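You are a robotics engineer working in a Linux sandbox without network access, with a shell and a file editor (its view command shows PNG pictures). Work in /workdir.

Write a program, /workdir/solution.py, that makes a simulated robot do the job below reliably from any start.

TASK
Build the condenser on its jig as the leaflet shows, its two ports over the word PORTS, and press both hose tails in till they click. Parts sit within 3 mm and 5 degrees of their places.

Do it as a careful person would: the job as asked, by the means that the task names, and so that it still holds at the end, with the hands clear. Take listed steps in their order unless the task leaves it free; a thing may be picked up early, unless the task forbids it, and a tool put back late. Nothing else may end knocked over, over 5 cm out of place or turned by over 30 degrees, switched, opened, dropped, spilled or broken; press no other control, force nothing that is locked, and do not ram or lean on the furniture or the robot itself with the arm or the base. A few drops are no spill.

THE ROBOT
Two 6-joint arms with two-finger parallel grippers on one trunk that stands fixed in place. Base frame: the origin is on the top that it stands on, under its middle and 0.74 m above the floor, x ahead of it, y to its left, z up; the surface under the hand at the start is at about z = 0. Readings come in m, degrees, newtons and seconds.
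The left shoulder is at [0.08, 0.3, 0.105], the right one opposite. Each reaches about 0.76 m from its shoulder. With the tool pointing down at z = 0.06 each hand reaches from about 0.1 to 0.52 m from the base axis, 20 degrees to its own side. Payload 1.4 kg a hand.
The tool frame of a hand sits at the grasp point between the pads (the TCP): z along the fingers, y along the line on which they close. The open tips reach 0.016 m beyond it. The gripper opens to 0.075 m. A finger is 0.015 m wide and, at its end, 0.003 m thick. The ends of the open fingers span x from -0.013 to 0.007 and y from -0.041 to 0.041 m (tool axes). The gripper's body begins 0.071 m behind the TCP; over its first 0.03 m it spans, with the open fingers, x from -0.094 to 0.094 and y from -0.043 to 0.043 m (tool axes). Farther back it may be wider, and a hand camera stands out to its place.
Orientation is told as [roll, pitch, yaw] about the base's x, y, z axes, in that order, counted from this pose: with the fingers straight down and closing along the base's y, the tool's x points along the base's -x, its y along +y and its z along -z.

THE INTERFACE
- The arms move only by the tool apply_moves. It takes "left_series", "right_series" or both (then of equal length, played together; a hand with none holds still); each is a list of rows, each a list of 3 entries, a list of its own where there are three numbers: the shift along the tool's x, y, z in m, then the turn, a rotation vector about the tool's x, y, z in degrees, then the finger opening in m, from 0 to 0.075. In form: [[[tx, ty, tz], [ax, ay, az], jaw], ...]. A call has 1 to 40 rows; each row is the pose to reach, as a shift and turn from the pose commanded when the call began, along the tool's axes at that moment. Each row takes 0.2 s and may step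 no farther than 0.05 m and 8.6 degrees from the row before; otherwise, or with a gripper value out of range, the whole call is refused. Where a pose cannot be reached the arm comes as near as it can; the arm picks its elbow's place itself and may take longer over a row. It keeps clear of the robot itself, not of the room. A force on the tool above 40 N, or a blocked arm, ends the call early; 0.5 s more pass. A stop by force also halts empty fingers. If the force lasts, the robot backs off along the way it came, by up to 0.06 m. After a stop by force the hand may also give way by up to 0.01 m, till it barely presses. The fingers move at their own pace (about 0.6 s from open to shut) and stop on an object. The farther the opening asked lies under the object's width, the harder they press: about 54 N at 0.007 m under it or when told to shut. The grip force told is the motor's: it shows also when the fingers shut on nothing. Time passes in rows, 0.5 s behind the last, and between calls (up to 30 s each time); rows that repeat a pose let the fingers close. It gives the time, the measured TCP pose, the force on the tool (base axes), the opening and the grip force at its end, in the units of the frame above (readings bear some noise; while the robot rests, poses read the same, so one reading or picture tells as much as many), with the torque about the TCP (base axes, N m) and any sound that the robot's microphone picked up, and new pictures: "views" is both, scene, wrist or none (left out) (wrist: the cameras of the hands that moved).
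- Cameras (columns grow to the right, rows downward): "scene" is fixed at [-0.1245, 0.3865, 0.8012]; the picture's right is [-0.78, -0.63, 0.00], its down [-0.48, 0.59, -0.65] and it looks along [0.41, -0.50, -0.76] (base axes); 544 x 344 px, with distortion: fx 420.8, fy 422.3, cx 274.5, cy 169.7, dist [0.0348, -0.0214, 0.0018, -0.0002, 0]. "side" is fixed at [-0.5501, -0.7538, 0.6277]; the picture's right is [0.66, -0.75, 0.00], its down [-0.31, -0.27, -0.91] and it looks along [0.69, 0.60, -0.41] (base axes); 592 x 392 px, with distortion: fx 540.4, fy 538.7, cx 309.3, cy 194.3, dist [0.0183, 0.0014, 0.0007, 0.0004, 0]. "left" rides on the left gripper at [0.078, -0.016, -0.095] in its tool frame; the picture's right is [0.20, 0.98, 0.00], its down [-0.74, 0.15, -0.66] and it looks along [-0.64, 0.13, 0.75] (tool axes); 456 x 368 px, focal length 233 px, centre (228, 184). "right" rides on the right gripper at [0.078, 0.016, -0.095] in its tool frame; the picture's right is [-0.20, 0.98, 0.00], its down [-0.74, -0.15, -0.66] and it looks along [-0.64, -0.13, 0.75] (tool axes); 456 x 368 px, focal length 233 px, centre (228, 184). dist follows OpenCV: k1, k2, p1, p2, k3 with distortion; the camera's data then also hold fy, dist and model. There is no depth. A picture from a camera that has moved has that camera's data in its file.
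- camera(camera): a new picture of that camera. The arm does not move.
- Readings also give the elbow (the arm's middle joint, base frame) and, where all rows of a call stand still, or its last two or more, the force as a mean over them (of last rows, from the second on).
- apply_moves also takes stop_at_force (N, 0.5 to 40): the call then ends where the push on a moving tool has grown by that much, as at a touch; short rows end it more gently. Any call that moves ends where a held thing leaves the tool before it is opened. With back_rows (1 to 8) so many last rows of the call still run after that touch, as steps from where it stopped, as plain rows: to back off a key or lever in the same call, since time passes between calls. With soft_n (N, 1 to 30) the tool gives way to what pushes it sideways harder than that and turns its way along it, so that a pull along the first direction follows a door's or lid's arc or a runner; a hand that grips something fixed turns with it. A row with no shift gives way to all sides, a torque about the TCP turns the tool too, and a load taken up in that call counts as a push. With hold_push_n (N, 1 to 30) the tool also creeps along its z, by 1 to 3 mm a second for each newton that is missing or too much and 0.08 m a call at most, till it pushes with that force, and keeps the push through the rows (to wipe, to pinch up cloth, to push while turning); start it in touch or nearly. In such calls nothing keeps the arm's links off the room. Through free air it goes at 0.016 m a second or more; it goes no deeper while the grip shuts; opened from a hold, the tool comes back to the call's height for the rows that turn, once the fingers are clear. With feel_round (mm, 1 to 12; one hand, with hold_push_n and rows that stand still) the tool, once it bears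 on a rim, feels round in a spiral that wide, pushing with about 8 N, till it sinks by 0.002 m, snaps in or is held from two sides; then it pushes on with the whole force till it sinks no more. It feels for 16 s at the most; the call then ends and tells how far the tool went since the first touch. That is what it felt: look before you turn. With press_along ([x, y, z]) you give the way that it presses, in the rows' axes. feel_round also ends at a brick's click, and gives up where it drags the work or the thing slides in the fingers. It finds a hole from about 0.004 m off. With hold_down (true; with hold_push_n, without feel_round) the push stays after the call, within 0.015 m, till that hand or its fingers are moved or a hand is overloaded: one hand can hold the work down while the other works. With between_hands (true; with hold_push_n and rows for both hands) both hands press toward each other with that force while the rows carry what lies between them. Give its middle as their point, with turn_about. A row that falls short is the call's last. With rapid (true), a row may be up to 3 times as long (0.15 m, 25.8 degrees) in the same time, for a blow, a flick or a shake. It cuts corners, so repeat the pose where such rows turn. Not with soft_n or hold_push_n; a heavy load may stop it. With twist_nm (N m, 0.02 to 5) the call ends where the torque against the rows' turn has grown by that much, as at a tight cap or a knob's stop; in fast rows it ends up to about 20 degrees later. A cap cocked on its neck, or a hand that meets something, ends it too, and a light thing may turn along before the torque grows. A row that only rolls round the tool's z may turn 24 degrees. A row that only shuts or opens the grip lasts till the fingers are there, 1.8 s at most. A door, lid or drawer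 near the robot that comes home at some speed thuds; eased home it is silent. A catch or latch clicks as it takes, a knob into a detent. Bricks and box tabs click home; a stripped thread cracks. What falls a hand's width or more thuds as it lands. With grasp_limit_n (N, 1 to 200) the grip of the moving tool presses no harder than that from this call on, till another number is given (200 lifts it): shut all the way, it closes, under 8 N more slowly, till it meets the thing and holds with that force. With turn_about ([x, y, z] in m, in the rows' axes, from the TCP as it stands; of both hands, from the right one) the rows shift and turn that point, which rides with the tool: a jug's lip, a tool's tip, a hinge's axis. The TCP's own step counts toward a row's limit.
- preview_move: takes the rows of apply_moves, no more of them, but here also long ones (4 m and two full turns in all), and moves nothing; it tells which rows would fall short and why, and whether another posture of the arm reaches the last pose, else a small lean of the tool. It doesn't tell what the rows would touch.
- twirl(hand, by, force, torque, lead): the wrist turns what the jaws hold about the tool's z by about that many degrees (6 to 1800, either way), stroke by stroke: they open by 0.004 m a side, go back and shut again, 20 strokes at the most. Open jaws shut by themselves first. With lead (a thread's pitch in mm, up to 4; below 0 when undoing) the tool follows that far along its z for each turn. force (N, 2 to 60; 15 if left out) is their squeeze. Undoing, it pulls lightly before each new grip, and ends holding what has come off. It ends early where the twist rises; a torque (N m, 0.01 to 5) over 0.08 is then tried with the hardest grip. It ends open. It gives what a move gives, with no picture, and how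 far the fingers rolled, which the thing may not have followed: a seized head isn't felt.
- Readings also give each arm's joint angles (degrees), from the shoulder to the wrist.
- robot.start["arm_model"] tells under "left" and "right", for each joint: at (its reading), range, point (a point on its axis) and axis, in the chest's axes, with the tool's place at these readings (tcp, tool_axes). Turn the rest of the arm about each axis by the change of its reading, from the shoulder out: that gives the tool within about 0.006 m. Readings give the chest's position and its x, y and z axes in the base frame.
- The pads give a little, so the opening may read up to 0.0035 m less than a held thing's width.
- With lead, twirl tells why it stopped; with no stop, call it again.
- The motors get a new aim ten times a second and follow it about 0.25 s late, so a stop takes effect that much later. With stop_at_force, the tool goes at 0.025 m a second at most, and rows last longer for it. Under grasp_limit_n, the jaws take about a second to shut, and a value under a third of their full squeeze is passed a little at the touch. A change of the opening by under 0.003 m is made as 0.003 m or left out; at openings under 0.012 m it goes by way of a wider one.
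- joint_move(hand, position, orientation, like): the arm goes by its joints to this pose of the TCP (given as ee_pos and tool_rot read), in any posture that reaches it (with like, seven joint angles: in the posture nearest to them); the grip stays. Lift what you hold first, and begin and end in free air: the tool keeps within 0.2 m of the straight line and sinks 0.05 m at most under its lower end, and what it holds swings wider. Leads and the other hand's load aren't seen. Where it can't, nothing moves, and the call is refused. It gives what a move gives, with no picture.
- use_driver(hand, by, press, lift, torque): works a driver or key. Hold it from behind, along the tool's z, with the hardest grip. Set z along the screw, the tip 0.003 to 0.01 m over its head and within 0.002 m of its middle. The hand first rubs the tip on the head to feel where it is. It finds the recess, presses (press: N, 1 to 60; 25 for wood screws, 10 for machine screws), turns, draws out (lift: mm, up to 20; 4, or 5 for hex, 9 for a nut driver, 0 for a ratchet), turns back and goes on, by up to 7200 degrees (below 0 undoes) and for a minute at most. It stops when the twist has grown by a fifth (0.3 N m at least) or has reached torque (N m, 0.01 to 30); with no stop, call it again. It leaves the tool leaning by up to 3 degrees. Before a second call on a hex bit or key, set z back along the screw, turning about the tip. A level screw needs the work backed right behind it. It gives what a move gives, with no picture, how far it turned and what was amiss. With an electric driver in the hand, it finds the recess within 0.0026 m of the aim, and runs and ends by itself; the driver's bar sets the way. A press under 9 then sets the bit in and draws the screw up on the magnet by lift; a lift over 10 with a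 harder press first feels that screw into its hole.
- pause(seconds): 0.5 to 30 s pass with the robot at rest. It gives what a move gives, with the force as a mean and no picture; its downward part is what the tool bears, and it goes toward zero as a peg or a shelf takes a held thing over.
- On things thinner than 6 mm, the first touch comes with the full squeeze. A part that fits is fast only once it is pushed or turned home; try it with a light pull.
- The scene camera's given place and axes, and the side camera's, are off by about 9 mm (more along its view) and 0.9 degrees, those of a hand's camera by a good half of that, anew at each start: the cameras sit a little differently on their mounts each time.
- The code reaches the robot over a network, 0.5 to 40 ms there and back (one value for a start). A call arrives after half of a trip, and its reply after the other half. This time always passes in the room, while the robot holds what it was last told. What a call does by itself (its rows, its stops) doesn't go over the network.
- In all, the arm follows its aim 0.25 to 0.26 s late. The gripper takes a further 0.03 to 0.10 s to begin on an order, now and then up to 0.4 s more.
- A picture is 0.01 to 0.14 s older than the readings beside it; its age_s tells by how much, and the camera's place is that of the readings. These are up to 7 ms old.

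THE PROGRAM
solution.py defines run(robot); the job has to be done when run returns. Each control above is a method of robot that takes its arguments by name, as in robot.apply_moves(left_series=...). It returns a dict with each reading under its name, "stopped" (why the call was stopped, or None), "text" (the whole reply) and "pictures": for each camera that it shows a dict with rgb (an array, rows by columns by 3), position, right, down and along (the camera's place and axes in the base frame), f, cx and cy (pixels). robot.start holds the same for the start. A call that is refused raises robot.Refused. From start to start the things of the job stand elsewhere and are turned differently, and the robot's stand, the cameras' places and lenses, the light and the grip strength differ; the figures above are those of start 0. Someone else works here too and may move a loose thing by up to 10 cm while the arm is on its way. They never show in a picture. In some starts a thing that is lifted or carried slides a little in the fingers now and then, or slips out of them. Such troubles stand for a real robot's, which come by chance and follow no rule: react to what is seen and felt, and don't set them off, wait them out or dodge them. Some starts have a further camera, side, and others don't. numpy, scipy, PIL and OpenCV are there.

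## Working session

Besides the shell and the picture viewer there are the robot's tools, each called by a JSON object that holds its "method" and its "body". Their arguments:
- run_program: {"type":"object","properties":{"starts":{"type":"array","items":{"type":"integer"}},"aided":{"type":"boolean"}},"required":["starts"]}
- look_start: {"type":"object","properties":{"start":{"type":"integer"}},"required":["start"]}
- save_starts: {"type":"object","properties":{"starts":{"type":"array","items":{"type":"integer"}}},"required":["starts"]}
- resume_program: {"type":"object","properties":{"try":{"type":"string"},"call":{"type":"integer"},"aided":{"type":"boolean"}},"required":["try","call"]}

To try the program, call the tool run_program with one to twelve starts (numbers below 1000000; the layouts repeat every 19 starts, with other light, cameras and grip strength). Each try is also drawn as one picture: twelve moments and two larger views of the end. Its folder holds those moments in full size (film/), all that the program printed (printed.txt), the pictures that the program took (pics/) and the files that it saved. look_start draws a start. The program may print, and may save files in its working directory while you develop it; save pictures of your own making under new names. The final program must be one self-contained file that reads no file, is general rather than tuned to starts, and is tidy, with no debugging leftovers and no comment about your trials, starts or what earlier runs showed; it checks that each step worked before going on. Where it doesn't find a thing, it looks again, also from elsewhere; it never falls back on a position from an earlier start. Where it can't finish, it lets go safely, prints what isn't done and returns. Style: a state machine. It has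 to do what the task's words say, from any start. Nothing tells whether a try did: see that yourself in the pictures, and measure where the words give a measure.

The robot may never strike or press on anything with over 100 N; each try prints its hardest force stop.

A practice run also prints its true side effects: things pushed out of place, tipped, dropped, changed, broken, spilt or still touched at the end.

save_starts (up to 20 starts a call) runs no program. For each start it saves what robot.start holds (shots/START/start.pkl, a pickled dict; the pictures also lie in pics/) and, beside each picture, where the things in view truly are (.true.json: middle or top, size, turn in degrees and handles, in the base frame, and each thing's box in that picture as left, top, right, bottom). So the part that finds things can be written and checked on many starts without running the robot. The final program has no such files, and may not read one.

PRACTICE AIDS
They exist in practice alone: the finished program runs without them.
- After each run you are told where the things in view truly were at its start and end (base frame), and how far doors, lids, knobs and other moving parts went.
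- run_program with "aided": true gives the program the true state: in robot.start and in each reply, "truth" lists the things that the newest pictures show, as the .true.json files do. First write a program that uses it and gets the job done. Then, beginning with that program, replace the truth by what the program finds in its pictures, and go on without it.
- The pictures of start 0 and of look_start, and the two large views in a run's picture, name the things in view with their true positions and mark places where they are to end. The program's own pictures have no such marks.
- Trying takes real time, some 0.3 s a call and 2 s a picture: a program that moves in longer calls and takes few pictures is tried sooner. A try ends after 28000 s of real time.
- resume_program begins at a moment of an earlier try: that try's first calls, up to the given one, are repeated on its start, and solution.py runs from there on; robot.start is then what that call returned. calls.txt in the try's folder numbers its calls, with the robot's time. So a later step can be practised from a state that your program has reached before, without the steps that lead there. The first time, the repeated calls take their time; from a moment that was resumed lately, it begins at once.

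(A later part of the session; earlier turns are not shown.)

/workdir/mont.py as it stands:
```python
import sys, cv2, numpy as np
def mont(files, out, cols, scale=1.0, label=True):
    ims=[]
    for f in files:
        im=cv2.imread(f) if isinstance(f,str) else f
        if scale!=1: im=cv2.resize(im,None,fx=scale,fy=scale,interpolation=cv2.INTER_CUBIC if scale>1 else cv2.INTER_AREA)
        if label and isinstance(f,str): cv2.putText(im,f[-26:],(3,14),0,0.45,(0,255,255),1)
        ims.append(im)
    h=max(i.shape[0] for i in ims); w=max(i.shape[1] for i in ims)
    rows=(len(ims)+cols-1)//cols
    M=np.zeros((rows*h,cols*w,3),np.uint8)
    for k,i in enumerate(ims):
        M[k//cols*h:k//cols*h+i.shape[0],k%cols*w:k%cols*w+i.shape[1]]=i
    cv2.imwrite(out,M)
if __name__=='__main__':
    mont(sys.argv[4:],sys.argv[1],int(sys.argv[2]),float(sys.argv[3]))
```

View /workdir/v/a.png

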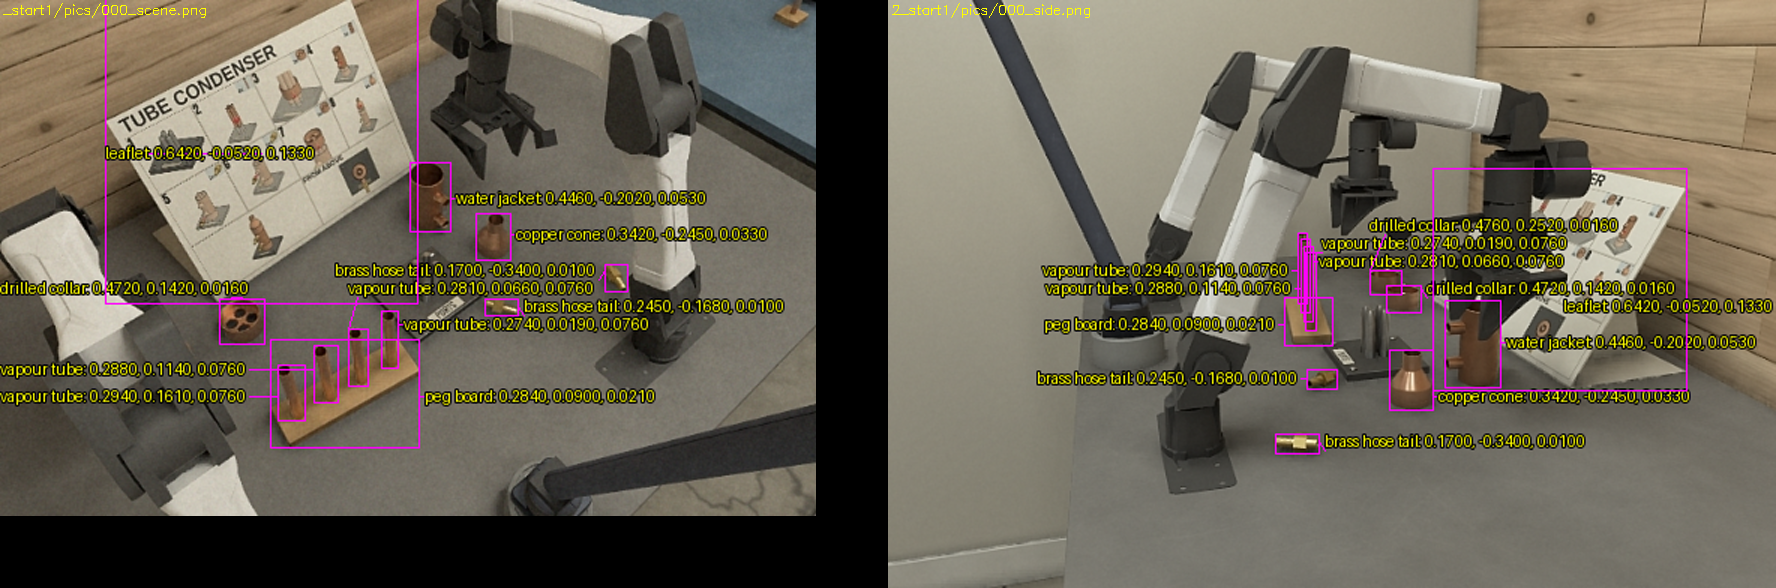

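View /workdir/v/b.png

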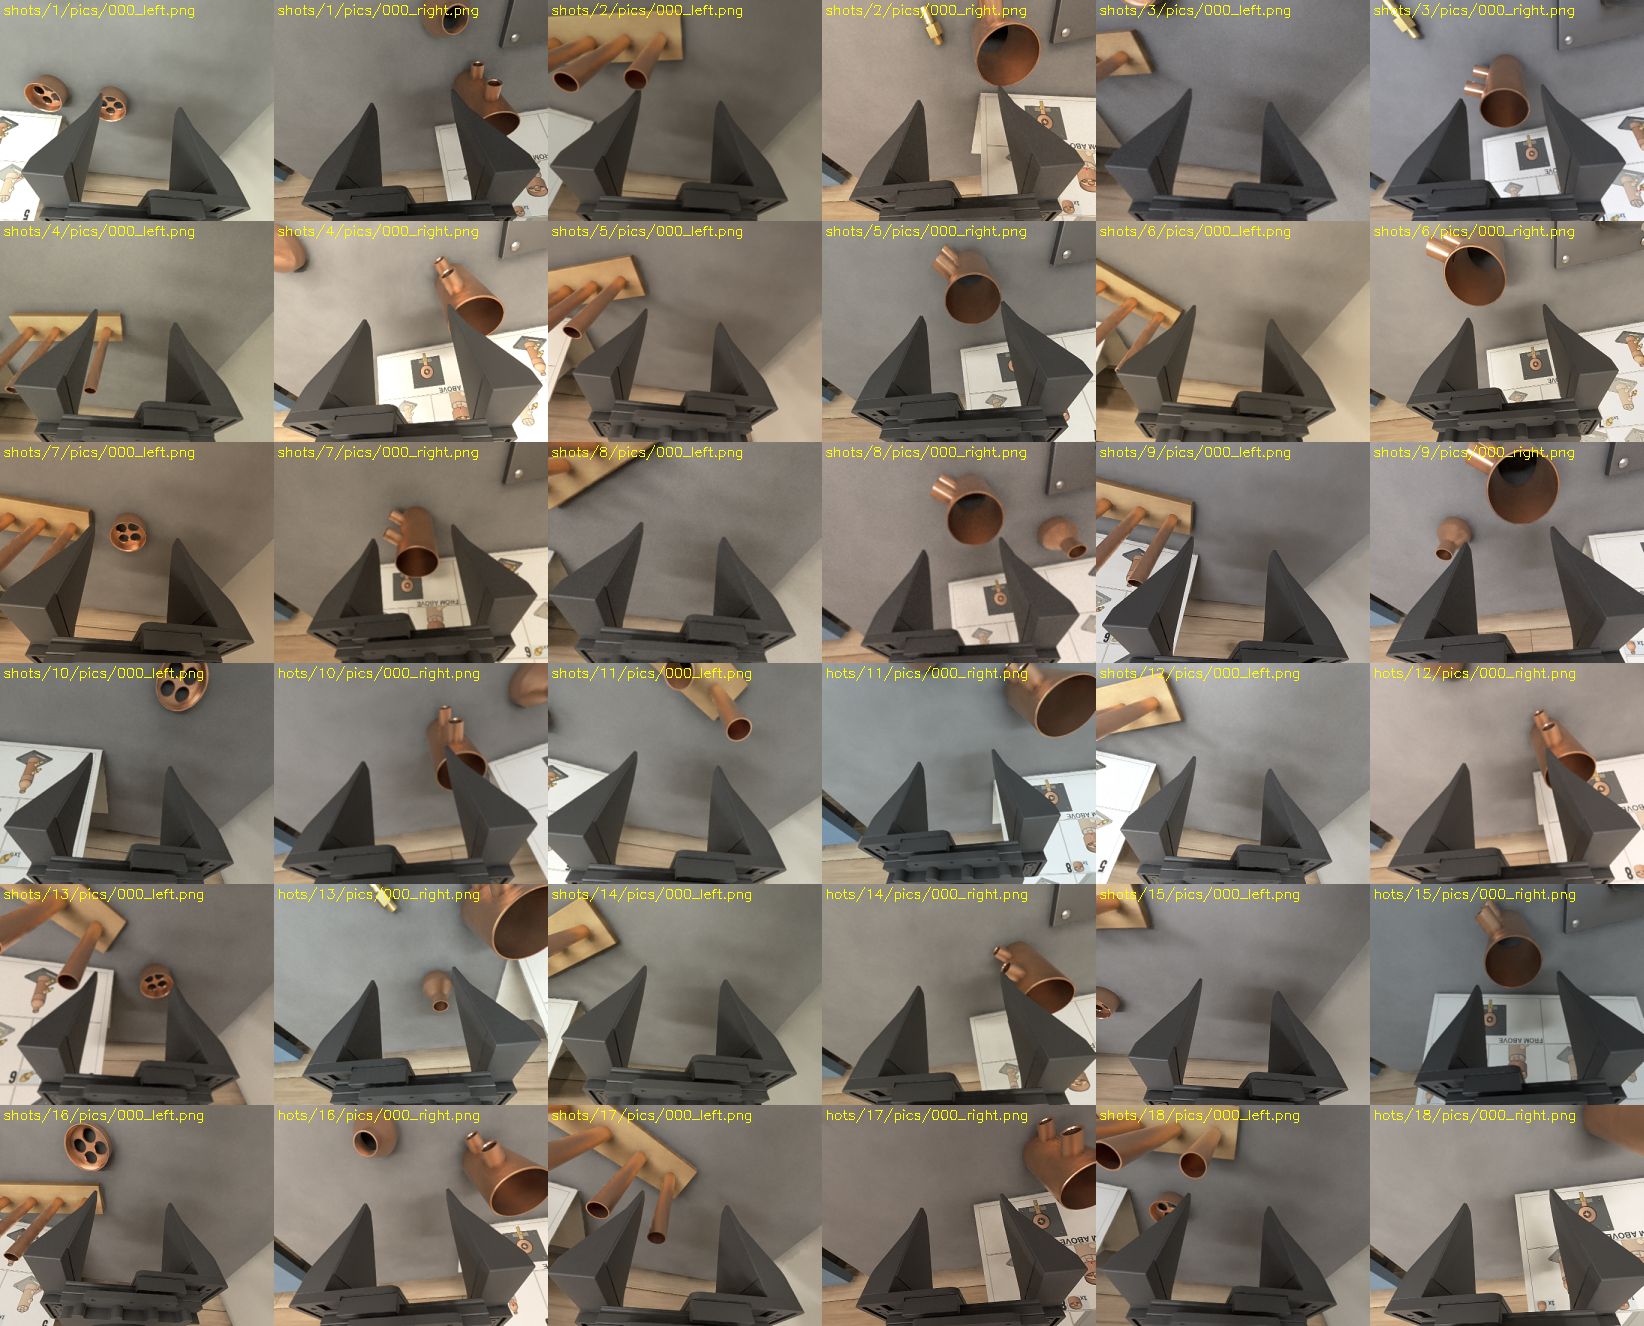

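```bash
cd /workdir; cat > chk.py <<'EOF'
import pickle,numpy as np
from scipy.spatial.transform import Rotation as Ro
np.set_printoptions(precision=4,suppress=True,linewidth=200)
D=np.diag([-1.,1,-1])
for s in range(19):
    d=pickle.load(open(f'shots/{s}/start.pkl','rb'))
    o=[]
    for h in ('left','right'):
        R=Ro.from_euler('xyz',d[h+'_tool_rot'],degrees=True).as_matrix()@D
        p=d['pictures'][h]
        o+= [R.T@(p['position']-d[h+'_ee_pos']),R.T@p['along'],R.T@p['right']]
    print(s,*o)
EOF
python3 chk.py
cat > solution.py <<'EOF'
import numpy as np, os, pickle
from scipy.spatial.transform import Rotation as Ro
np.set_printoptions(precision=4,suppress=True,linewidth=200)
D=np.diag([-1.,1,-1])
def rot(r,p,y): return Ro.from_euler('xyz',[r,p,y],degrees=True).as_matrix()@D
class Arm:
    def __init__(s,robot,h):
        s.r=robot; s.h=h; s.last=robot.start
        s.p,s.R=s.read(robot.start); s.jaw=0.075
    def read(s,o): return np.array(o[s.h+'_ee_pos']),rot(*o[s.h+'_tool_rot'])
    def go(s,p,R,jaw=None,**kw):
        jaw=s.jaw if jaw is None else jaw
        d=s.R.T@(np.array(p)-s.p); w=Ro.from_matrix(s.R.T@R).as_rotvec(degrees=True)
        n=int(max(1,np.ceil(np.linalg.norm(d)/0.03),np.ceil(np.linalg.norm(w)/7)))
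        rows=[[(d*k/n).tolist(),(w*k/n).tolist(),jaw] for k in range(1,n+1)]
        o=s.r.apply_moves(**{s.h+'_series':rows},**kw)
        s.p,s.R,s.jaw=np.array(p),R,jaw
        pm,Rm=s.read(o)
        print(s.h,'t',o['time_s'],'err',(pm-s.p)*1000,Ro.from_matrix(Rm@R.T).as_rotvec(degrees=True),'F',o[s.h+'_force'],o[s.h+'_joint angles'],o['stopped'])
        return o
def run(robot):
    print(os.getcwd(),os.listdir('.'),[m for m in dir(robot) if m[0]!='_'])
    L=Arm(robot,'left');R=Arm(robot,'right')
    o=R.go(R.p+[0,0,0.12],R.R); print(o['text'])
    L.go(L.p+[0,0,0.12],L.R)
    for z in (0.2,0.13):
      for y in (-0.17,-0.08):
        R.go([0.43+0.3*(z-0.13),y,z+0.07],rot(0,-45,0))
        o=robot.camera(camera='right')
    print(o['text'], o.keys())
    R.go([0.35,-0.3,0.25],rot(0,0,0))
    for z in (0.2,0.13):
      for y in (0.12,0.02):
        L.go([0.43+0.3*(z-0.13),y,z+0.07],rot(0,-45,0))
        robot.camera(camera='left')
    L.go([0.35,0.3,0.25],rot(0,0,0))
    R.go([0.3,-0.06,0.2],rot(0,0,0),views='wrist')
    R.go([0.3,-0.06,0.15],rot(0,10,0),views='wrist')
    o=robot.preview_move(right_series=[[[0,0,-0.3],[0,0,0],0.07]]); print(o)
EOF
```

```text
0 [ 0.0773 -0.0157 -0.094 ] [-0.6427  0.1314  0.7547] [0.202  0.9794 0.0015] [ 0.0776  0.016  -0.0959] [-0.6427 -0.1338  0.7543] [-0.2036  0.979   0.0001]
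1 [ 0.0775 -0.0159 -0.0942] [-0.6423  0.1333  0.7547] [ 0.2016  0.9795 -0.0014] [ 0.0775  0.016  -0.0954] [-0.6431 -0.1324  0.7543] [-0.2041  0.979  -0.0021]
2 [ 0.0777 -0.0158 -0.0941] [-0.6427  0.133   0.7546] [ 0.2011  0.9795 -0.0013] [ 0.0775  0.0164 -0.0958] [-0.6419 -0.1338  0.7549] [-0.2045  0.9788 -0.0003]
3 [ 0.0775 -0.0157 -0.0939] [-0.6417  0.1341  0.7551] [ 0.2036  0.9791 -0.0007] [ 0.0777  0.0164 -0.0956] [-0.6426 -0.1331  0.7546] [-0.2029  0.9792  0.    ]
4 [ 0.0775 -0.0165 -0.0937] [-0.6431  0.1325  0.7542] [ 0.2011  0.9795 -0.0008] [ 0.0779  0.0158 -0.0958] [-0.6417 -0.1338  0.7552] [-0.2042  0.9789 -0.0002]
5 [ 0.0772 -0.0161 -0.0931] [-0.6424  0.1342  0.7546] [ 0.2037  0.9791 -0.0007] [ 0.0776  0.0163 -0.0956] [-0.6425 -0.1335  0.7545] [-0.2034  0.979   0.0001]
6 [ 0.0777 -0.0156 -0.0937] [-0.6445  0.1324  0.7531] [0.2018 0.9794 0.0005] [ 0.0778  0.0163 -0.0955] [-0.6444 -0.1335  0.753 ] [-0.2045  0.9788 -0.0014]
7 [ 0.0781 -0.0163 -0.0939] [-0.6428  0.1335  0.7544] [ 0.2028  0.9793 -0.0006] [ 0.0781  0.0163 -0.0955] [-0.6425 -0.1338  0.7545] [-0.203   0.9792  0.0006]
8 [ 0.0778 -0.0161 -0.094 ] [-0.6417  0.1331  0.7555] [ 0.2024  0.9792 -0.0005] [ 0.0778  0.0165 -0.0956] [-0.6422 -0.1328  0.755 ] [-0.203   0.9791 -0.0004]
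9 [ 0.0777 -0.016  -0.094 ] [-0.6431  0.1325  0.7542] [ 0.2014  0.9796 -0.0003] [ 0.0779  0.0164 -0.0957] [-0.6433 -0.1337  0.7538] [-0.2047  0.9788 -0.0012]
10 [ 0.0781 -0.016  -0.0937] [-0.6433  0.1333  0.7539] [0.2031 0.9791 0.0004] [ 0.078   0.0163 -0.0956] [-0.6427 -0.1329  0.7546] [-0.2032  0.9791 -0.0006]
11 [ 0.078  -0.016  -0.0941] [-0.642   0.1345  0.7549] [ 0.2027  0.9793 -0.002 ] [ 0.0759  0.0159 -0.093 ] [-0.6425 -0.1324  0.7547] [-0.2026  0.9793 -0.0007]
12 [ 0.0775 -0.0162 -0.0941] [-0.643   0.133   0.7543] [0.2027 0.9792 0.0002] [ 0.0776  0.0164 -0.0953] [-0.6434 -0.1332  0.7539] [-0.2028  0.9792 -0.0001]
13 [ 0.0783 -0.0159 -0.0943] [-0.644   0.1319  0.7536] [0.2011 0.9796 0.0005] [ 0.0777  0.0164 -0.0957] [-0.6427 -0.1347  0.7543] [-0.2046  0.9789  0.0004]
14 [ 0.0783 -0.0159 -0.0936] [-0.6434  0.1319  0.7542] [0.202  0.9794 0.0012] [ 0.0781  0.016  -0.0958] [-0.6422 -0.1346  0.7546] [-0.2043  0.979   0.0007]
15 [ 0.0779 -0.0158 -0.0938] [-0.6424  0.1337  0.7546] [ 0.2031  0.9792 -0.0005] [ 0.0778  0.0166 -0.0957] [-0.6425 -0.1328  0.7547] [-0.2016  0.9794  0.0005]
16 [ 0.0768 -0.0159 -0.0931] [-0.6426  0.131   0.7549] [0.2011 0.9795 0.0011] [ 0.0775  0.0162 -0.0958] [-0.6419 -0.1361  0.7547] [-0.2056  0.9786  0.0015]
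17 [ 0.0782 -0.016  -0.0943] [-0.6441  0.1326  0.7534] [0.2028 0.9792 0.001 ] [ 0.0783  0.0161 -0.0953] [-0.6439 -0.1339  0.7533] [-0.2033  0.9792  0.0003]
18 [ 0.0777 -0.0163 -0.0941] [-0.6427  0.1357  0.754 ] [ 0.204   0.9789 -0.0023] [ 0.0775  0.0159 -0.0959] [-0.6429 -0.1311  0.7546] [-0.2014  0.9795 -0.0015]
```

{"method": "run_program", "body": {"starts": [0], "aided": true}}

```text
start 0: the program ran to its end; ended at 22 s after 23 calls; force stops 0; side effects: none; picture: runs/003_start0/film.png
truly, at the start (base frame, m): vapour tube middle [0.326, 0.166, 0.076], turned -77.0 degrees; vapour tube middle [0.337, 0.119, 0.076], turned -77.0 degrees; vapour tube middle [0.348, 0.072, 0.076], turned -77.0 degrees; vapour tube middle [0.359, 0.026, 0.076], turned -77.0 degrees; drilled collar middle [0.373, -0.068, 0.016], turned 119.0 degrees; drilled collar middle [0.098, 0.101, 0.016], turned -172.0 degrees; water jacket middle [0.286, -0.241, 0.053], turned -86.0 degrees; copper cone middle [0.106, -0.096, 0.033], turned 105.0 degrees; brass hose tail middle [0.154, -0.169, 0.01], turned 27.0 degrees; brass hose tail middle [0.165, -0.301, 0.01], turned -33.0 degrees; peg board middle [0.342, 0.096, 0.021], turned -77.0 degrees; leaflet middle [0.551, -0.027, 0.133], turned -90.0 degrees
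truly, at the end (base frame, m): vapour tube middle [0.326, 0.166, 0.076], turned -77.0 degrees; vapour tube middle [0.337, 0.119, 0.076], turned -77.0 degrees; vapour tube middle [0.348, 0.072, 0.076], turned -77.0 degrees; vapour tube middle [0.359, 0.026, 0.076], turned -77.0 degrees; drilled collar middle [0.373, -0.068, 0.016], turned 119.0 degrees; drilled collar middle [0.098, 0.101, 0.016], turned -172.0 degrees; water jacket middle [0.286, -0.241, 0.053], turned -86.0 degrees; copper cone middle [0.106, -0.096, 0.033], turned 105.0 degrees; brass hose tail middle [0.154, -0.169, 0.01], turned 27.0 degrees; brass hose tail middle [0.165, -0.301, 0.01], turned -33.0 degrees; peg board middle [0.342, 0.096, 0.021], turned -77.0 degrees; leaflet middle [0.551, -0.027, 0.133], turned -90.0 degrees
19.1 err [ -3.3  -2.2 -92. ] [ 0.101  -0.3997  0.3003] F [-2.3, -0.1, -0.7] [0.5, 13.0, 0.0, 82.4, 84.1, 90.1, 0.7] None
right t 21.4 err [ -3.7  -2.7 -93.6] [0.299  0.4008 0.299 ] F [-0.8, -0.9, -0.1] [40.0, 21.3, 0.0, 83.5, 75.3, 89.5, 39.7] None
right t 22.4 err [ -1.2  -0.3 -89.9] [ 0.0993 -0.7999  0.0833] F [-1.1, -0.6, 0.4] [37.8, 29.9, 0.0, 83.7, 73.6, 84.4, 37.4] None
{'stopped': None, 'text': 'right hand would fall short: row 1 (row 1: joint 4 at its end (1 is at the shoulder); short by 0.239 m and 0.0 degrees; no clear posture reaches the last pose from here)', 'right hand would fall short': 'row 1 (row 1: joint 4 at its end (1 is at the shoulder); short by 0.239 m and 0.0 degrees; no clear posture reaches the last pose from here)', 'truth': [{'name': 'vapour tube', 'centre': [0.326, 0.166, 0.076], 'size': [0.016, 0.016, 0.12], 'yaw': -77.0, 'tilt': 0, 'foot_top_z': [0.016, 0.136]}, {'name': 'vapour tube', 'centre': [0.337, 0.119, 0.076], 'size': [0.016, 0.016,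 0.12], 'yaw': -77.0, 'tilt': 0, 'foot_top_z': [0.016, 0.136]}, {'name': 'vapour tube', 'centre': [0.348, 0.072, 0.076], 'size': [0.016, 0.016, 0.12], 'yaw': -77.0, 'tilt': 0, 'foot_top_z': [0.016, 0.136]}, {'name': 'vapour tube', 'centre': [0.359, 0.026, 0.076], 'size': [0.016, 0.016, 0.12], 'yaw': -77.0, 'tilt': 0, 'foot_top_z': [0.016, 0.136]}, {'name': 'drilled collar', 'centre': [0.373, -0.068, 0.016], 'size': [0.058, 0.058, 0.031], 'yaw': 119.0, 'tilt': 0, 'foot_top_z': [0.0, 0.031]}, {'name': 'drilled collar', 'centre': [0.098, 0.101, 0.016], 'size': [0.058, 0.058, 0.031], 'yaw': -172.0, 'tilt': 0, 'foot_top_z': [0.0, 0.031]}, {'name': 'water jacket', 'centre': [0.286, -0.241, 0.053], 'size': [0.054, 0.106, 0.074], 'yaw': -86.0, 'tilt': 90, 'foot_top_z': [0.0, 0.106]}, {'name': 'copper cone', 'centre': [0.106, -0.096, 0.033], 'size': [0.054, 0.054, 0.066], 'yaw': 105.0, 'tilt': 0, 'foot_top_z': [0.0, 0.066]}, {'name': 'brass hose tail', 'centre': [0.154, -0.169, 0.01], 'size': [0.019, 0.022, 0.047], 'yaw': 27.0, 'tilt': 90, 'foot_top_z': [0.0, 0.019]}, {'name': 'brass hose tail', 'centre': [0.165, -0.301, 0.01], 'size': [0.019, 0.022, 0.047], 'yaw': -33.0, 'tilt': 90, 'foot_top_z': [0.0, 0.019]}, {'name': 'peg board', 'centre': [0.342, 0.096, 0.021], 'size': [0.2, 0.06, 0.041], 'yaw': -77.0, 'tilt': 0, 'foot_top_z': [0.0, 0.041]}, {'name': 'leaflet', 'centre': [0.551, -0.027, 0.133], 'size': [0.42, 0.193, 0.265], 'yaw': -90.0, 'tilt': 0, 'foot_top_z': [0.0, 0.265]}], 'pictures': {}}
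```

```bash
cd /workdir; ls -R runs/003_start0; cat runs/003_start0/printed.txt | cut -c1-300; cat runs/003_start0/calls.txt | cut -c1-200
```

```text
runs/003_start0:
calls.txt
film
film.png
pics
printed.txt
solution.py

runs/003_start0/film:
00_0s.png
01_0s.png
02_5s.png
03_5s.png
04_10s.png
05_10s.png
06_16s.png
07_16s.png
08_22s.png
09_22s.png
10_22s.png
11_22s.png

runs/003_start0/pics:
000_left.json
000_left.png
000_right.json
000_right.png
000_scene.json
000_scene.png
000_side.json
000_side.png
004_right.json
004_right.png
007_right.json
007_right.png
009_right.json
009_right.png
011_right.json
011_right.png
015_left.json
015_left.png
017_left.json
017_left.png
019_left.json
019_left.png
022_left.json
022_left.png
024_right.json
024_right.png
025_right.json
025_right.png
/workdir/runs/003_start0 ['.link', 'solution.py', 'printed.txt', 'pics'] ['Refused', 'start']
right t 0.8 err [ -2.2  -0.3 -93.4] [-0.001 -0.3    0.   ] F [-1.3, 0.9, -0.8] [0.4, 25.5, 0.0, 67.5, 87.7, 89.7, 0.6] None
time_s: 0.8
left_ee_pos: [0.3968, 0.295, 0.1261]
left_tool_rot: [-0.4, 0.2, 0.1]
left_force: [-0.8, 0.3, 0.1]
left_wrist_torque: [-0.02, -0.01, 0.0]
left_grip_width: 0.0749
left_finger_force: 0.0
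left_joint angles: [0.6, 24.7, 0.0, 74.1, 81.4, 89.6, 0.6]
left_elbow: [0.1911, 0.2989, 0.3452]
right_ee_pos: [0.3948, -0.2964, 0.151]
right_tool_rot: [0.3, 0.6, -0.2]
right_force: [-1.3, 0.9, -0.8]
right_wrist_torque: [-0.01, -0.01, -0.01]
right_grip_width: 0.0749
right_finger_force: 0.0
right_joint angles: [0.4, 25.5, 0.0, 67.5, 87.7, 89.7, 0.6]
right_elbow: [0.1939, -0.299, 0.3428]
right hand out of reach, approached as far as the arm can: row 1 (row 1: joint 4 at its end (1 is at the shoulder); short by 0.004 m and 0.0 degrees)
right joints allow a turn about the tool's z of: [120.0, -120.0]
chest position: [-0.0001, 0.0001, 0.1049]
chest axes: [[1.0, 0.0, 0.0], [0.0, 1.0, 0.0], [0.0, 0.0, 1.0]]
left t 1.7 err [ -2.9   0.6 -94.2] [-0.1003  0.0997  0.1004] F [-0.3, -0.2, 0.5] [0.5, 24.9, 0.0, 68.0, 87.4, 89.6, 0.6] None
right t 3.7 err [ -0.2  -0.1 -96.7] [-0.4305  0.6977  0.1783] F [1.6, 0.3, 0.7] [23.2, 2.5, 0.0, 99.1, 36.5, 106.2, 16.6] None
right t 5.1 err [ -3.1   1.8 -93.6] [ 0.2826 -0.3995  0.4838] F [-2.3, -0.9, -1.2] [36.2, 11.8, 0.0, 87.9, 40.9, 114.4, 27.0] None
right t 6.5 err [  0.7   0.9 -94.4] [-0.2838  0.2998 -0.1821] F [0.8, 0.3, 0.0] [24.9, -0.1, 0.0, 117.4, 20.9, 107.5, 18.2] None
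right t 7.9 err [ -2.9   0.1 -95.5] [ 0.2826 -0.2995  0.4836] F [-1.1, -0.8, -0.7] [38.0, 9.3, 0.0, 107.1, 24.8, 115.5, 28.5] None
taken dict_keys(['stopped', 'text', 'taken', 'truth', 'pictures'])
right t 10.1 err [ -1.8   2.1 -94.9] [-0.1021 -0.5996 -0.4005] F [-1.6, 0.5, -0.5] [0.4, 13.1, 0.0, 83.0, 83.3, 90.1, 0.7] None
left t 12.1 err [ -1.    1.7 -91.9] [-0.0697  0.5002 -0.3704] F [1.1, -0.1, 0.0] [30.2, 7.3, 0.0, 92.6, 39.8, 110.4, 22.3] None
left t 13.4 err [ -0.7   2.3 -91.3] [-0.4243 -0.0007 -0.2243] F [-1.7, 1.7, -1.3] [42.3, 21.5, 0.0, 74.1, 47.6, 118.1, 32.8] None
left t 15.1 err [  0.2  -3.3 -96. ] [-0.0008  0.3     0.3   ] F [1.3, -1.6, 0.9] [32.9, 5.6, 0.0, 111.4, 23.4, 112.7, 25.0] None
left t 16.4 err [ -1.7   2.  -93. ] [-0.4243 -0.0007 -0.2243] F [-0.9, 0.5, -0.2] [44.5, 18.2, 0.0, 94.7, 31.3, 119.3, 34.8] None
left t 19.1 err [ -3.3  -2.2 -92. ] [ 0.101  -0.3997  0.3003] F [-2.3, -0.1, -0.7] [0.5, 13.0, 0.0, 82.4, 84.1, 90.1, 0.7] None
right t 21.4 err [ -3.7  -2.7 -93.6] [0.299  0.4008 0.299 ] F [-0.8, -0.9, -0.1] [40.0, 21.3, 0.0, 83.5, 75.3, 89.5, 39.7] None
right t 22.4 err [ -1.2  -0.3 -89.9] [ 0.0993 -0.7999  0.0833] F [-1.1, -0.6, 0.4] [37.8, 29.9, 0.0, 83.7, 73.6, 84.4, 37.4] None
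{'stopped': None, 'text': 'right hand would fall short: row 1 (row 1: joint 4 at its end (1 is at the shoulder); short by 0.239 m and 0.0 degrees; no clear posture reaches the last pose from here)', 'right hand would fall short': 'row 1 (row 1: joint 4 at its end (1 is at the shoulder); short by 0.2
1 0.8 s apply_moves
2 1.7 s apply_moves
3 3.7 s apply_moves
4 3.7 s camera
5 5.1 s apply_moves
6 5.1 s camera
7 6.5 s apply_moves
8 6.5 s camera
9 7.9 s apply_moves
10 7.9 s camera
11 10.1 s apply_moves
12 12.1 s apply_moves
13 12.1 s camera
14 13.4 s apply_moves
15 13.5 s camera
16 15.1 s apply_moves
17 15.1 s camera
18 16.4 s apply_moves
19 16.5 s camera
20 19.1 s apply_moves
21 21.4 s apply_moves
22 22.4 s apply_moves
23 22.4 s preview_move
```

```bash
cd /workdir; P=runs/003_start0/pics; python3 mont.py v/a.png 4 1 $P/004_right.png $P/007_right.png $P/009_right.png $P/011_right.png $P/015_left.png $P/017_left.png $P/019_left.png $P/022_left.png $P/024_right.png $P/025_right.png
```

```text
(no output)
```

View /workdir/v/a.png

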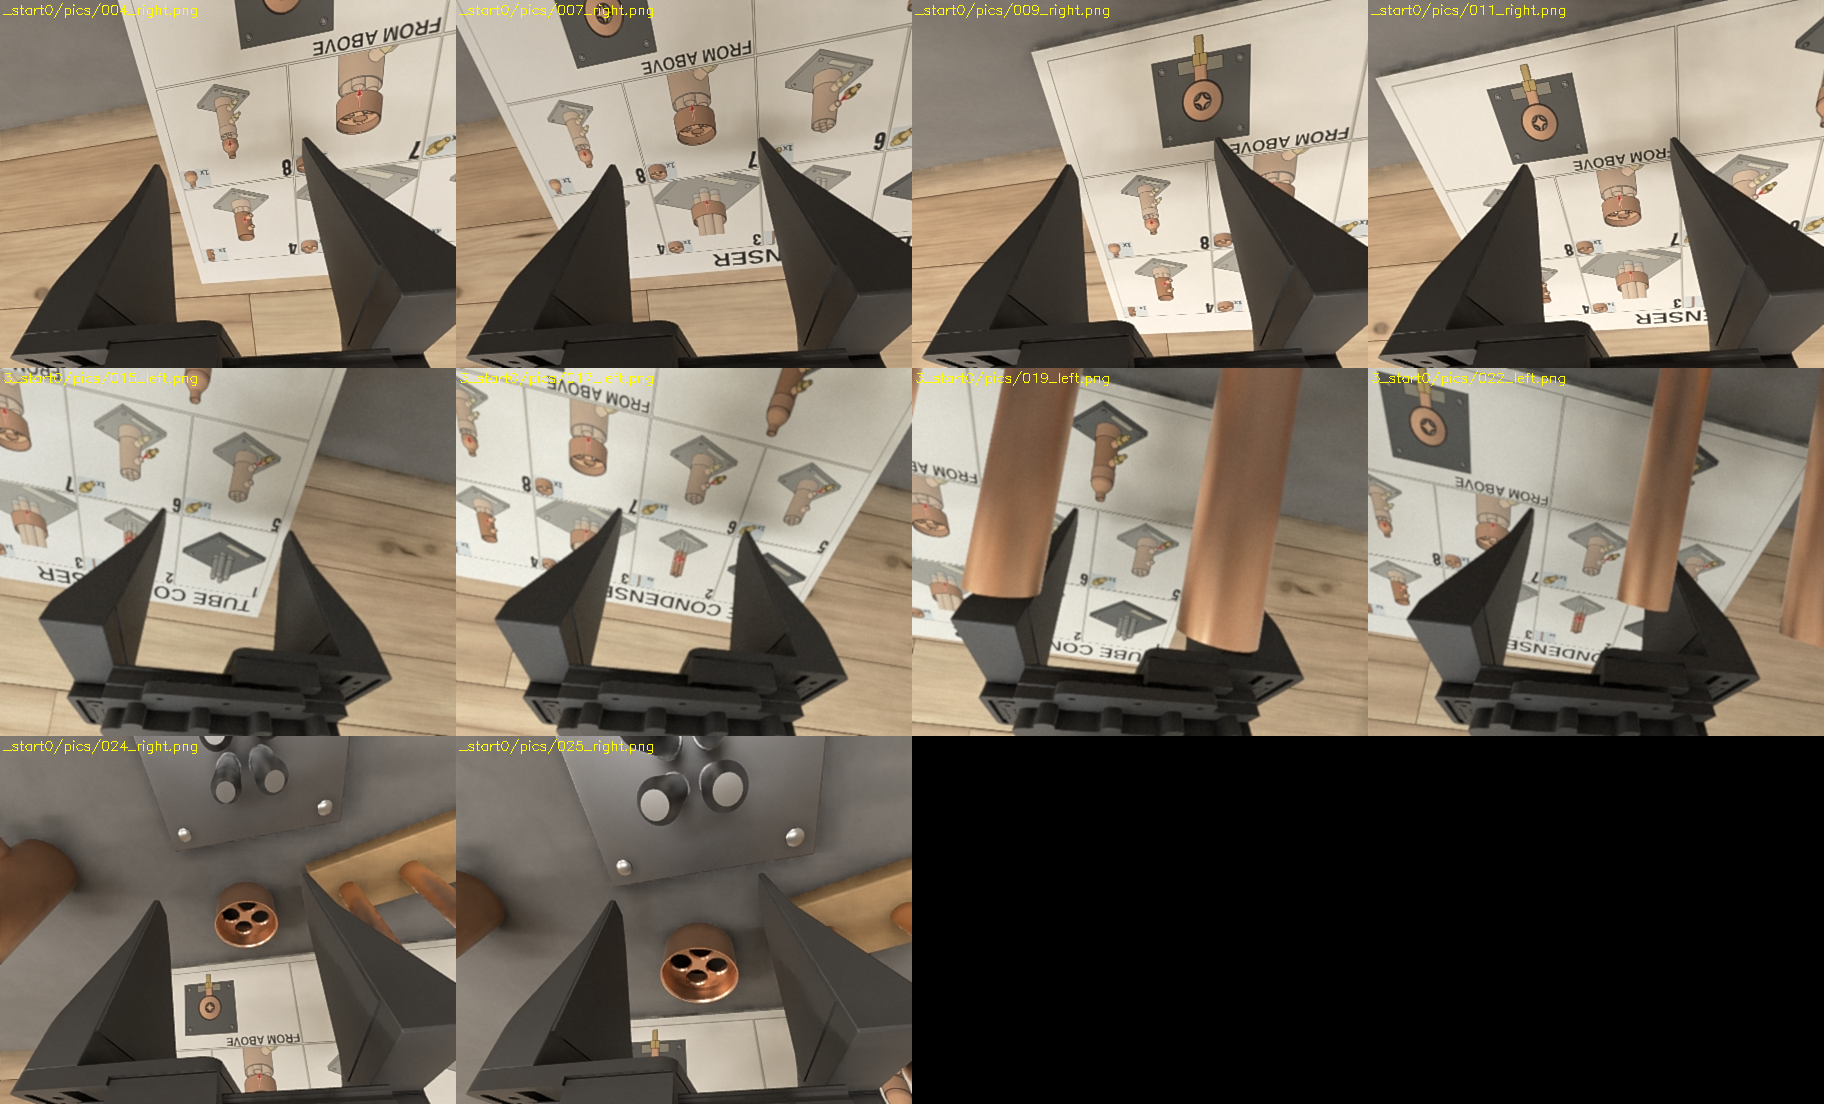

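```bash
cd /workdir; cat > kin.py <<'EOF'
import numpy as np, cv2
from scipy.spatial.transform import Rotation as Ro
np.set_printoptions(precision=4,suppress=True,linewidth=200)
D=np.diag([-1.,1,-1])
def rot(r,p,y): return Ro.from_euler('xyz',[r,p,y],degrees=True).as_matrix()@D
def expm(w): return cv2.Rodrigues(np.asarray(w,float))[0]
def logm(R): return Ro.from_matrix(R).as_rotvec()
J=[0,1,3,4,5,6]
class Kin:
    def __init__(s,start,h):
        m=start['arm_model'][h]
        s.q0=np.radians(np.array(m['at'])[J]); s.lim=np.radians(np.array(m['range'])[J])
        c=np.array([0,0,0.105])
        s.pt=np.array(m['point'])[J]+c; s.ax=np.array(m['axis'])[J]; s.ax/=np.linalg.norm(s.ax,axis=1)[:,None]
        s.tcp=np.array(m['tcp'])+c
        u,_,v=np.linalg.svd(np.array(m['tool_axes']).T); s.R0=u@v
    def fk(s,q,full=False):
        R=np.eye(3);t=np.zeros(3);P=[];A=[]
        for i in range(6):
            P.append(R@s.pt[i]+t);A.append(R@s.ax[i])
            E=expm(s.ax[i]*(q[i]-s.q0[i]))
            t=t+R@(s.pt[i]-E@s.pt[i]);R=R@E
        p=R@s.tcp+t
        if full: return p,R@s.R0,np.array(P),np.array(A)
        return p,R@s.R0
    def ik(s,p,R,q,it=60):
        q=np.array(q,float)
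        for _ in range(it):
            pc,Rc,P,A=s.fk(q,True)
            e=np.r_[p-pc,0.2*cv2.Rodrigues(R@Rc.T)[0].ravel()]
            if np.linalg.norm(e)<1e-6: break
            Jm=np.r_[np.cross(A,pc-P).T,0.2*A.T]
            dq=np.linalg.solve(Jm.T@Jm+1e-5*np.eye(6),Jm.T@e)
            q+=dq*min(1,0.4/np.abs(dq).max())
        return q,np.linalg.norm(e)
    def margin(s,q): return np.degrees(np.minimum(q-s.lim[:,0],s.lim[:,1]-q).min())
EOF
cat > t1.py <<'EOF'
from kin import *
import pickle
d=pickle.load(open('shots/0/start.pkl','rb'))
K=Kin(d,'right')
for q in ([0.4, 25.5, 0.0, 67.5, 87.7, 89.7, 0.6],[23.2, 2.5, 0.0, 99.1, 36.5, 106.2, 16.6],[38.0, 9.3, 0.0, 107.1, 24.8, 115.5, 28.5]):
    p,R=K.fk(np.radians(np.array(q)[J])); print(p,Ro.from_matrix(R@D).as_euler('xyz',degrees=True))
# max z by radius and pitch
for pitch in (10,0,-10,-20,-30,-45,-60):
    row=[]
    for r in (0.1,0.15,0.2,0.25,0.3,0.35,0.4,0.45,0.5,0.55,0.6):
        ok=[]
        for z in np.arange(0,0.5,0.01):
            q,e=K.ik(np.array([0.06+r,-0.3,z]),rot(0,pitch,0),K.q0)
            if e<1e-4 and K.margin(q)>2: ok.append(z)
        row.append('%.2f-%.2f'%(min(ok),max(ok)) if ok else '    -    ')
    print(pitch,*row)
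EOF
python3 t1.py
```

```text
[ 0.3946 -0.2964  0.1507] [ 0.2905  0.6997 -0.2008]
[ 0.451  -0.1698  0.1736] [ -0.6531 -44.3762   0.6267]
[ 0.4272 -0.08    0.1045] [  0.3435 -45.3      0.2429]
10 0.00-0.12 0.00-0.13 0.00-0.13 0.00-0.13 0.00-0.11 0.00-0.08 0.00-0.03     -         -         -         -    
0 0.00-0.14 0.00-0.16 0.00-0.17 0.00-0.17 0.00-0.16 0.00-0.13 0.00-0.10 0.00-0.04     -         -         -    
-10 0.00-0.15 0.00-0.18 0.00-0.20 0.00-0.20 0.00-0.20 0.00-0.19 0.00-0.16 0.00-0.12 0.00-0.04     -         -    
-20 0.00-0.18 0.00-0.21 0.00-0.24 0.00-0.25 0.00-0.25 0.00-0.24 0.00-0.22 0.00-0.19 0.00-0.13 0.00-0.02     -    
-30 0.00-0.21 0.00-0.25 0.00-0.28 0.00-0.29 0.00-0.30 0.00-0.29 0.00-0.27 0.00-0.25 0.00-0.20 0.00-0.13 0.00-0.01
-45 0.07-0.27 0.00-0.32 0.00-0.35 0.00-0.36 0.00-0.37 0.00-0.37 0.00-0.35 0.00-0.33 0.00-0.29 0.00-0.24 0.00-0.17
-60 0.17-0.36 0.11-0.40 0.05-0.43 0.03-0.44 0.00-0.44 0.00-0.44 0.00-0.42 0.00-0.40 0.00-0.37 0.00-0.33 0.00-0.28
```

```bash
cd /workdir; cat > dev.py <<'EOF'
from kin import *
import pickle
class Arm:
    def __init__(s,robot,h):
        s.r=robot; s.h=h; s.K=Kin(robot.start,h)
        s.p,s.R=s.read(robot.start); s.jaw=0.075; s.q=s.K.q0.copy(); s.log=[]
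    def read(s,o): return np.array(o[s.h+'_ee_pos']),rot(*o[s.h+'_tool_rot'])
    def go(s,p,R,jaw=None,step=0.03,hold=0,quiet=False,**kw):
        p=np.array(p,float)
        jaw=s.jaw if jaw is None else jaw
        d=s.R.T@(p-s.p); w=logm(s.R.T@R)
        n=int(max(1,np.ceil(np.linalg.norm(d)/step),np.ceil(np.degrees(np.linalg.norm(w))/7)))
        q=s.q
        for k in range(1,n+1):
            q,e=s.K.ik(s.p+s.R@d*k/n,s.R@expm(w*k/n),q)
            if e>1e-4 or s.K.margin(q)<0.5:
                print('UNREACH',s.h,p,k,n,np.degrees(q)); return None
        rows=[[(d*k/n).tolist(),np.degrees(w*k/n).tolist(),jaw] for k in range(1,n+1)]
        rows+=[rows[-1]]*hold
        o=s.r.apply_moves(**{s.h+'_series':rows},**kw)
        s.p,s.R,s.jaw,s.q=p,R,jaw,q
        pm,Rm=s.read(o); qm,_=s.K.ik(pm,Rm,q)
        s.o=o
        if not quiet: print(s.h,'t',o['time_s'],'err',np.round((pm-s.p)*1000,1),'dq',np.round(np.degrees(qm-q),2),'F',o[s.h+'_force'],np.round(np.degrees(qm)),o[s.h+'_grip_width'],o['stopped'])
        if 'out of reach' in o['text']: print(o['text'])
        return o
    def pic(s):
        o=s.r.camera(camera=s.h); print('   pic',o.get('taken'))
        return o
    def cam_pose(s,c,R):
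        return np.array(c)-R@np.array([0.078,0.016*(1 if s.h=='right' else -1),-0.095]),R
EOF
cat > solution.py <<'EOF'
import sys; sys.path.insert(0,'/workdir')
from dev import *
def run(robot):
    L=Arm(robot,'left');R=Arm(robot,'right')
    R.go([0.4,-0.3,0.22],rot(0,-30,0))
    L.go([0.4,0.3,0.22],rot(0,-30,0))
    # leaflet close-ups
    for z,x in ((0.235,0.49),(0.17,0.47)):
      for y in (-0.17,-0.08,0.01,0.1):
        if z<0.2 and y>0: continue
        R.go([x,y,z],rot(0,-35,0)); R.pic()
    R.go([0.44,-0.1,0.24],rot(0,-35,0))
    # jig
    for c,r in (([0.2,-0.07,0.2],rot(0,-5,0)),([0.2,-0.07,0.2],rot(0,-5,45)),([0.15,-0.06,0.12],rot(0,-25,0)),([0.13,-0.06,0.09],rot(0,-45,0))):
        p,Rr=R.cam_pose(c,r)
        if p[2]<0.095: p[2]=0.095
        R.go(p,Rr); R.pic()
    R.go([0.25,-0.15,0.17],rot(0,-15,0)); R.pic()
    R.go([0.21,-0.17,0.10],rot(0,0,0)); R.pic()
    R.go([0.18,-0.17,0.05],rot(0,0,0)); R.pic()
    R.go([0.16,-0.17,0.03],rot(0,-20,27)); R.pic()
    R.go([0.2,-0.2,0.08],rot(0,-30,0)); R.pic()
    R.go([0.23,-0.22,0.08],rot(0,-40,0)); R.pic()
    R.go([0.2,-0.2,0.14],rot(0,-10,0)); R.pic()
    R.go([0.16,-0.1,0.12],rot(0,0,30)); R.pic()
    R.go([0.12,-0.09,0.10],rot(0,-10,60)); R.pic()
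    L.go([0.25,0.25,0.2],rot(0,-20,0))
    L.go([0.15,0.1,0.12],rot(0,0,-40)); L.pic()
    L.go([0.14,0.07,0.055],rot(0,0,-40)); L.pic()
    L.go([0.11,0.1,0.055],rot(0,-10,-60)); L.pic()
EOF
```

```text
(no output)
```

{"method": "run_program", "body": {"starts": [0]}}

```text
start 0: the program ran to its end; ended at 36 s after 46 calls; force stops 0; side effects: none; picture: runs/004_start0/film.png
truly, at the start (base frame, m): vapour tube middle [0.326, 0.166, 0.076], turned -77.0 degrees; vapour tube middle [0.337, 0.119, 0.076], turned -77.0 degrees; vapour tube middle [0.348, 0.072, 0.076], turned -77.0 degrees; vapour tube middle [0.359, 0.026, 0.076], turned -77.0 degrees; drilled collar middle [0.373, -0.068, 0.016], turned 119.0 degrees; drilled collar middle [0.098, 0.101, 0.016], turned -172.0 degrees; water jacket middle [0.286, -0.241, 0.053], turned -86.0 degrees; copper cone middle [0.106, -0.096, 0.033], turned 105.0 degrees; brass hose tail middle [0.154, -0.169, 0.01], turned 27.0 degrees; brass hose tail middle [0.165, -0.301, 0.01], turned -33.0 degrees; peg board middle [0.342, 0.096, 0.021], turned -77.0 degrees; leaflet middle [0.551, -0.027, 0.133], turned -90.0 degrees
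truly, at the end (base frame, m): vapour tube middle [0.326, 0.166, 0.076], turned -77.0 degrees; vapour tube middle [0.337, 0.119, 0.076], turned -77.0 degrees; vapour tube middle [0.348, 0.072, 0.076], turned -77.0 degrees; vapour tube middle [0.359, 0.026, 0.076], turned -77.0 degrees; drilled collar middle [0.373, -0.068, 0.016], turned 119.0 degrees; drilled collar middle [0.098, 0.101, 0.016], turned -172.0 degrees; water jacket middle [0.288, -0.242, 0.053], turned -86.0 degrees; copper cone middle [0.106, -0.096, 0.033], turned 105.0 degrees; brass hose tail middle [0.154, -0.169, 0.01], turned 27.0 degrees; brass hose tail middle [0.165, -0.301, 0.01], turned -33.0 degrees; peg board middle [0.342, 0.096, 0.021], turned -77.0 degrees; leaflet middle [0.551, -0.027, 0.133], turned -90.0 degrees
  14.] 0.0749 None
   pic 
left t 32.8 err [ 2.4 -0.1  0.3] dq [-0.31 -0.12  0.11 -0.71 -0.34 -0.64] F [-0.4, -0.4, 0.6] [ 16. -22. 105.  77.  95.  14.] 0.0749 None
left t 34.8 err [1.1 8.4 2.2] dq [-1.13 -1.17  0.66  0.94  0.26 -0.03] F [-1.3, 0.9, 0.0] [ 60.  -4. 109.  75.  90.  22.] 0.0749 None
   pic 
left t 35.6 err [13.3 29.2 60.6] dq [-5.34 -7.08 -6.87 13.58  0.15 -4.14] F [0.6, -0.1, 0.7] [ 61.  -3. 109.  73.  90.  22.] 0.0749 None
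time_s: 35.6
left_ee_pos: [0.1533, 0.0992, 0.1156]
left_tool_rot: [0.0, -0.4, -38.8]
left_force: [0.6, -0.1, 0.7]
left_wrist_torque: [0.0, 0.03, 0.0]
left_grip_width: 0.0749
left_finger_force: 0.1
left_joint angles: [60.9, -2.5, 0.0, 109.2, 73.0, 90.1, 22.1]
left_elbow: [0.0641, 0.2929, 0.3691]
left hand out of reach, approached as far as the arm can: row 1 (row 1: the arm would meet the other arm; short by 0.007 m and 0.0 degrees)
right_ee_pos: [0.1158, -0.0978, 0.0979]
right_tool_rot: [-0.3, -7.8, 59.5]
right_force: [-0.9, -0.1, 0.8]
right_wrist_torque: [-0.04, 0.06, 0.01]
right_grip_width: 0.0749
right_finger_force: 0.1
right_joint angles: [73.5, -11.0, 0.0, 119.9, 63.7, 92.2, 13.8]
right_elbow: [0.0508, -0.329, 0.3642]
left joints allow a turn about the tool's z of: [0.0, -100.0]
the left forearm leant on something, up to 11 N
chest position: [-0.0001, 0.0001, 0.1049]
chest axes: [[1.0, 0.0, 0.0], [0.0, 1.0, 0.0], [0.0, 0.0, 1.0]]
   pic 
left t 36.4 err [43.2 -0.8 60.5] dq [-14.03   9.84 -21.54  21.09  -2.45   7.39] F [0.3, 1.0, -0.2] [ 61.  -2. 109.  73.  90.  22.] 0.0749 None
time_s: 36.4
left_ee_pos: [0.1532, 0.0992, 0.1155]
left_tool_rot: [0.0, -0.3, -38.8]
left_force: [0.3, 1.0, -0.2]
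left_wrist_torque: [0.04, 0.03, 0.0]
left_grip_width: 0.0749
left_finger_force: 0.1
left_joint angles: [60.9, -2.5, 0.0, 109.2, 73.0, 90.1, 22.1]
left_elbow: [0.0641, 0.2929, 0.3691]
left hand out of reach, approached as far as the arm can: row 1 (row 1: the arm would meet the other arm; short by 0.011 m and 6.0 degrees)
right_ee_pos: [0.1158, -0.0979, 0.0978]
right_tool_rot: [-0.3, -7.8, 59.6]
right_force: [0.2, 0.1, -1.4]
right_wrist_torque: [-0.03, 0.03, 0.01]
right_grip_width: 0.0749
right_finger_force: 0.1
right_joint angles: [73.5, -11.0, 0.0, 119.9, 63.7, 92.2, 13.8]
right_elbow: [0.0508, -0.329, 0.3642]
left joints allow a turn about the tool's z of: [0.0, -100.0]
the left forearm leant on something, up to 5 N
chest position: [-0.0001, 0.0001, 0.1049]
chest axes: [[1.0, 0.0, 0.0], [0.0, 1.0, 0.0], [0.0, 0.0, 1.0]]
   pic
```

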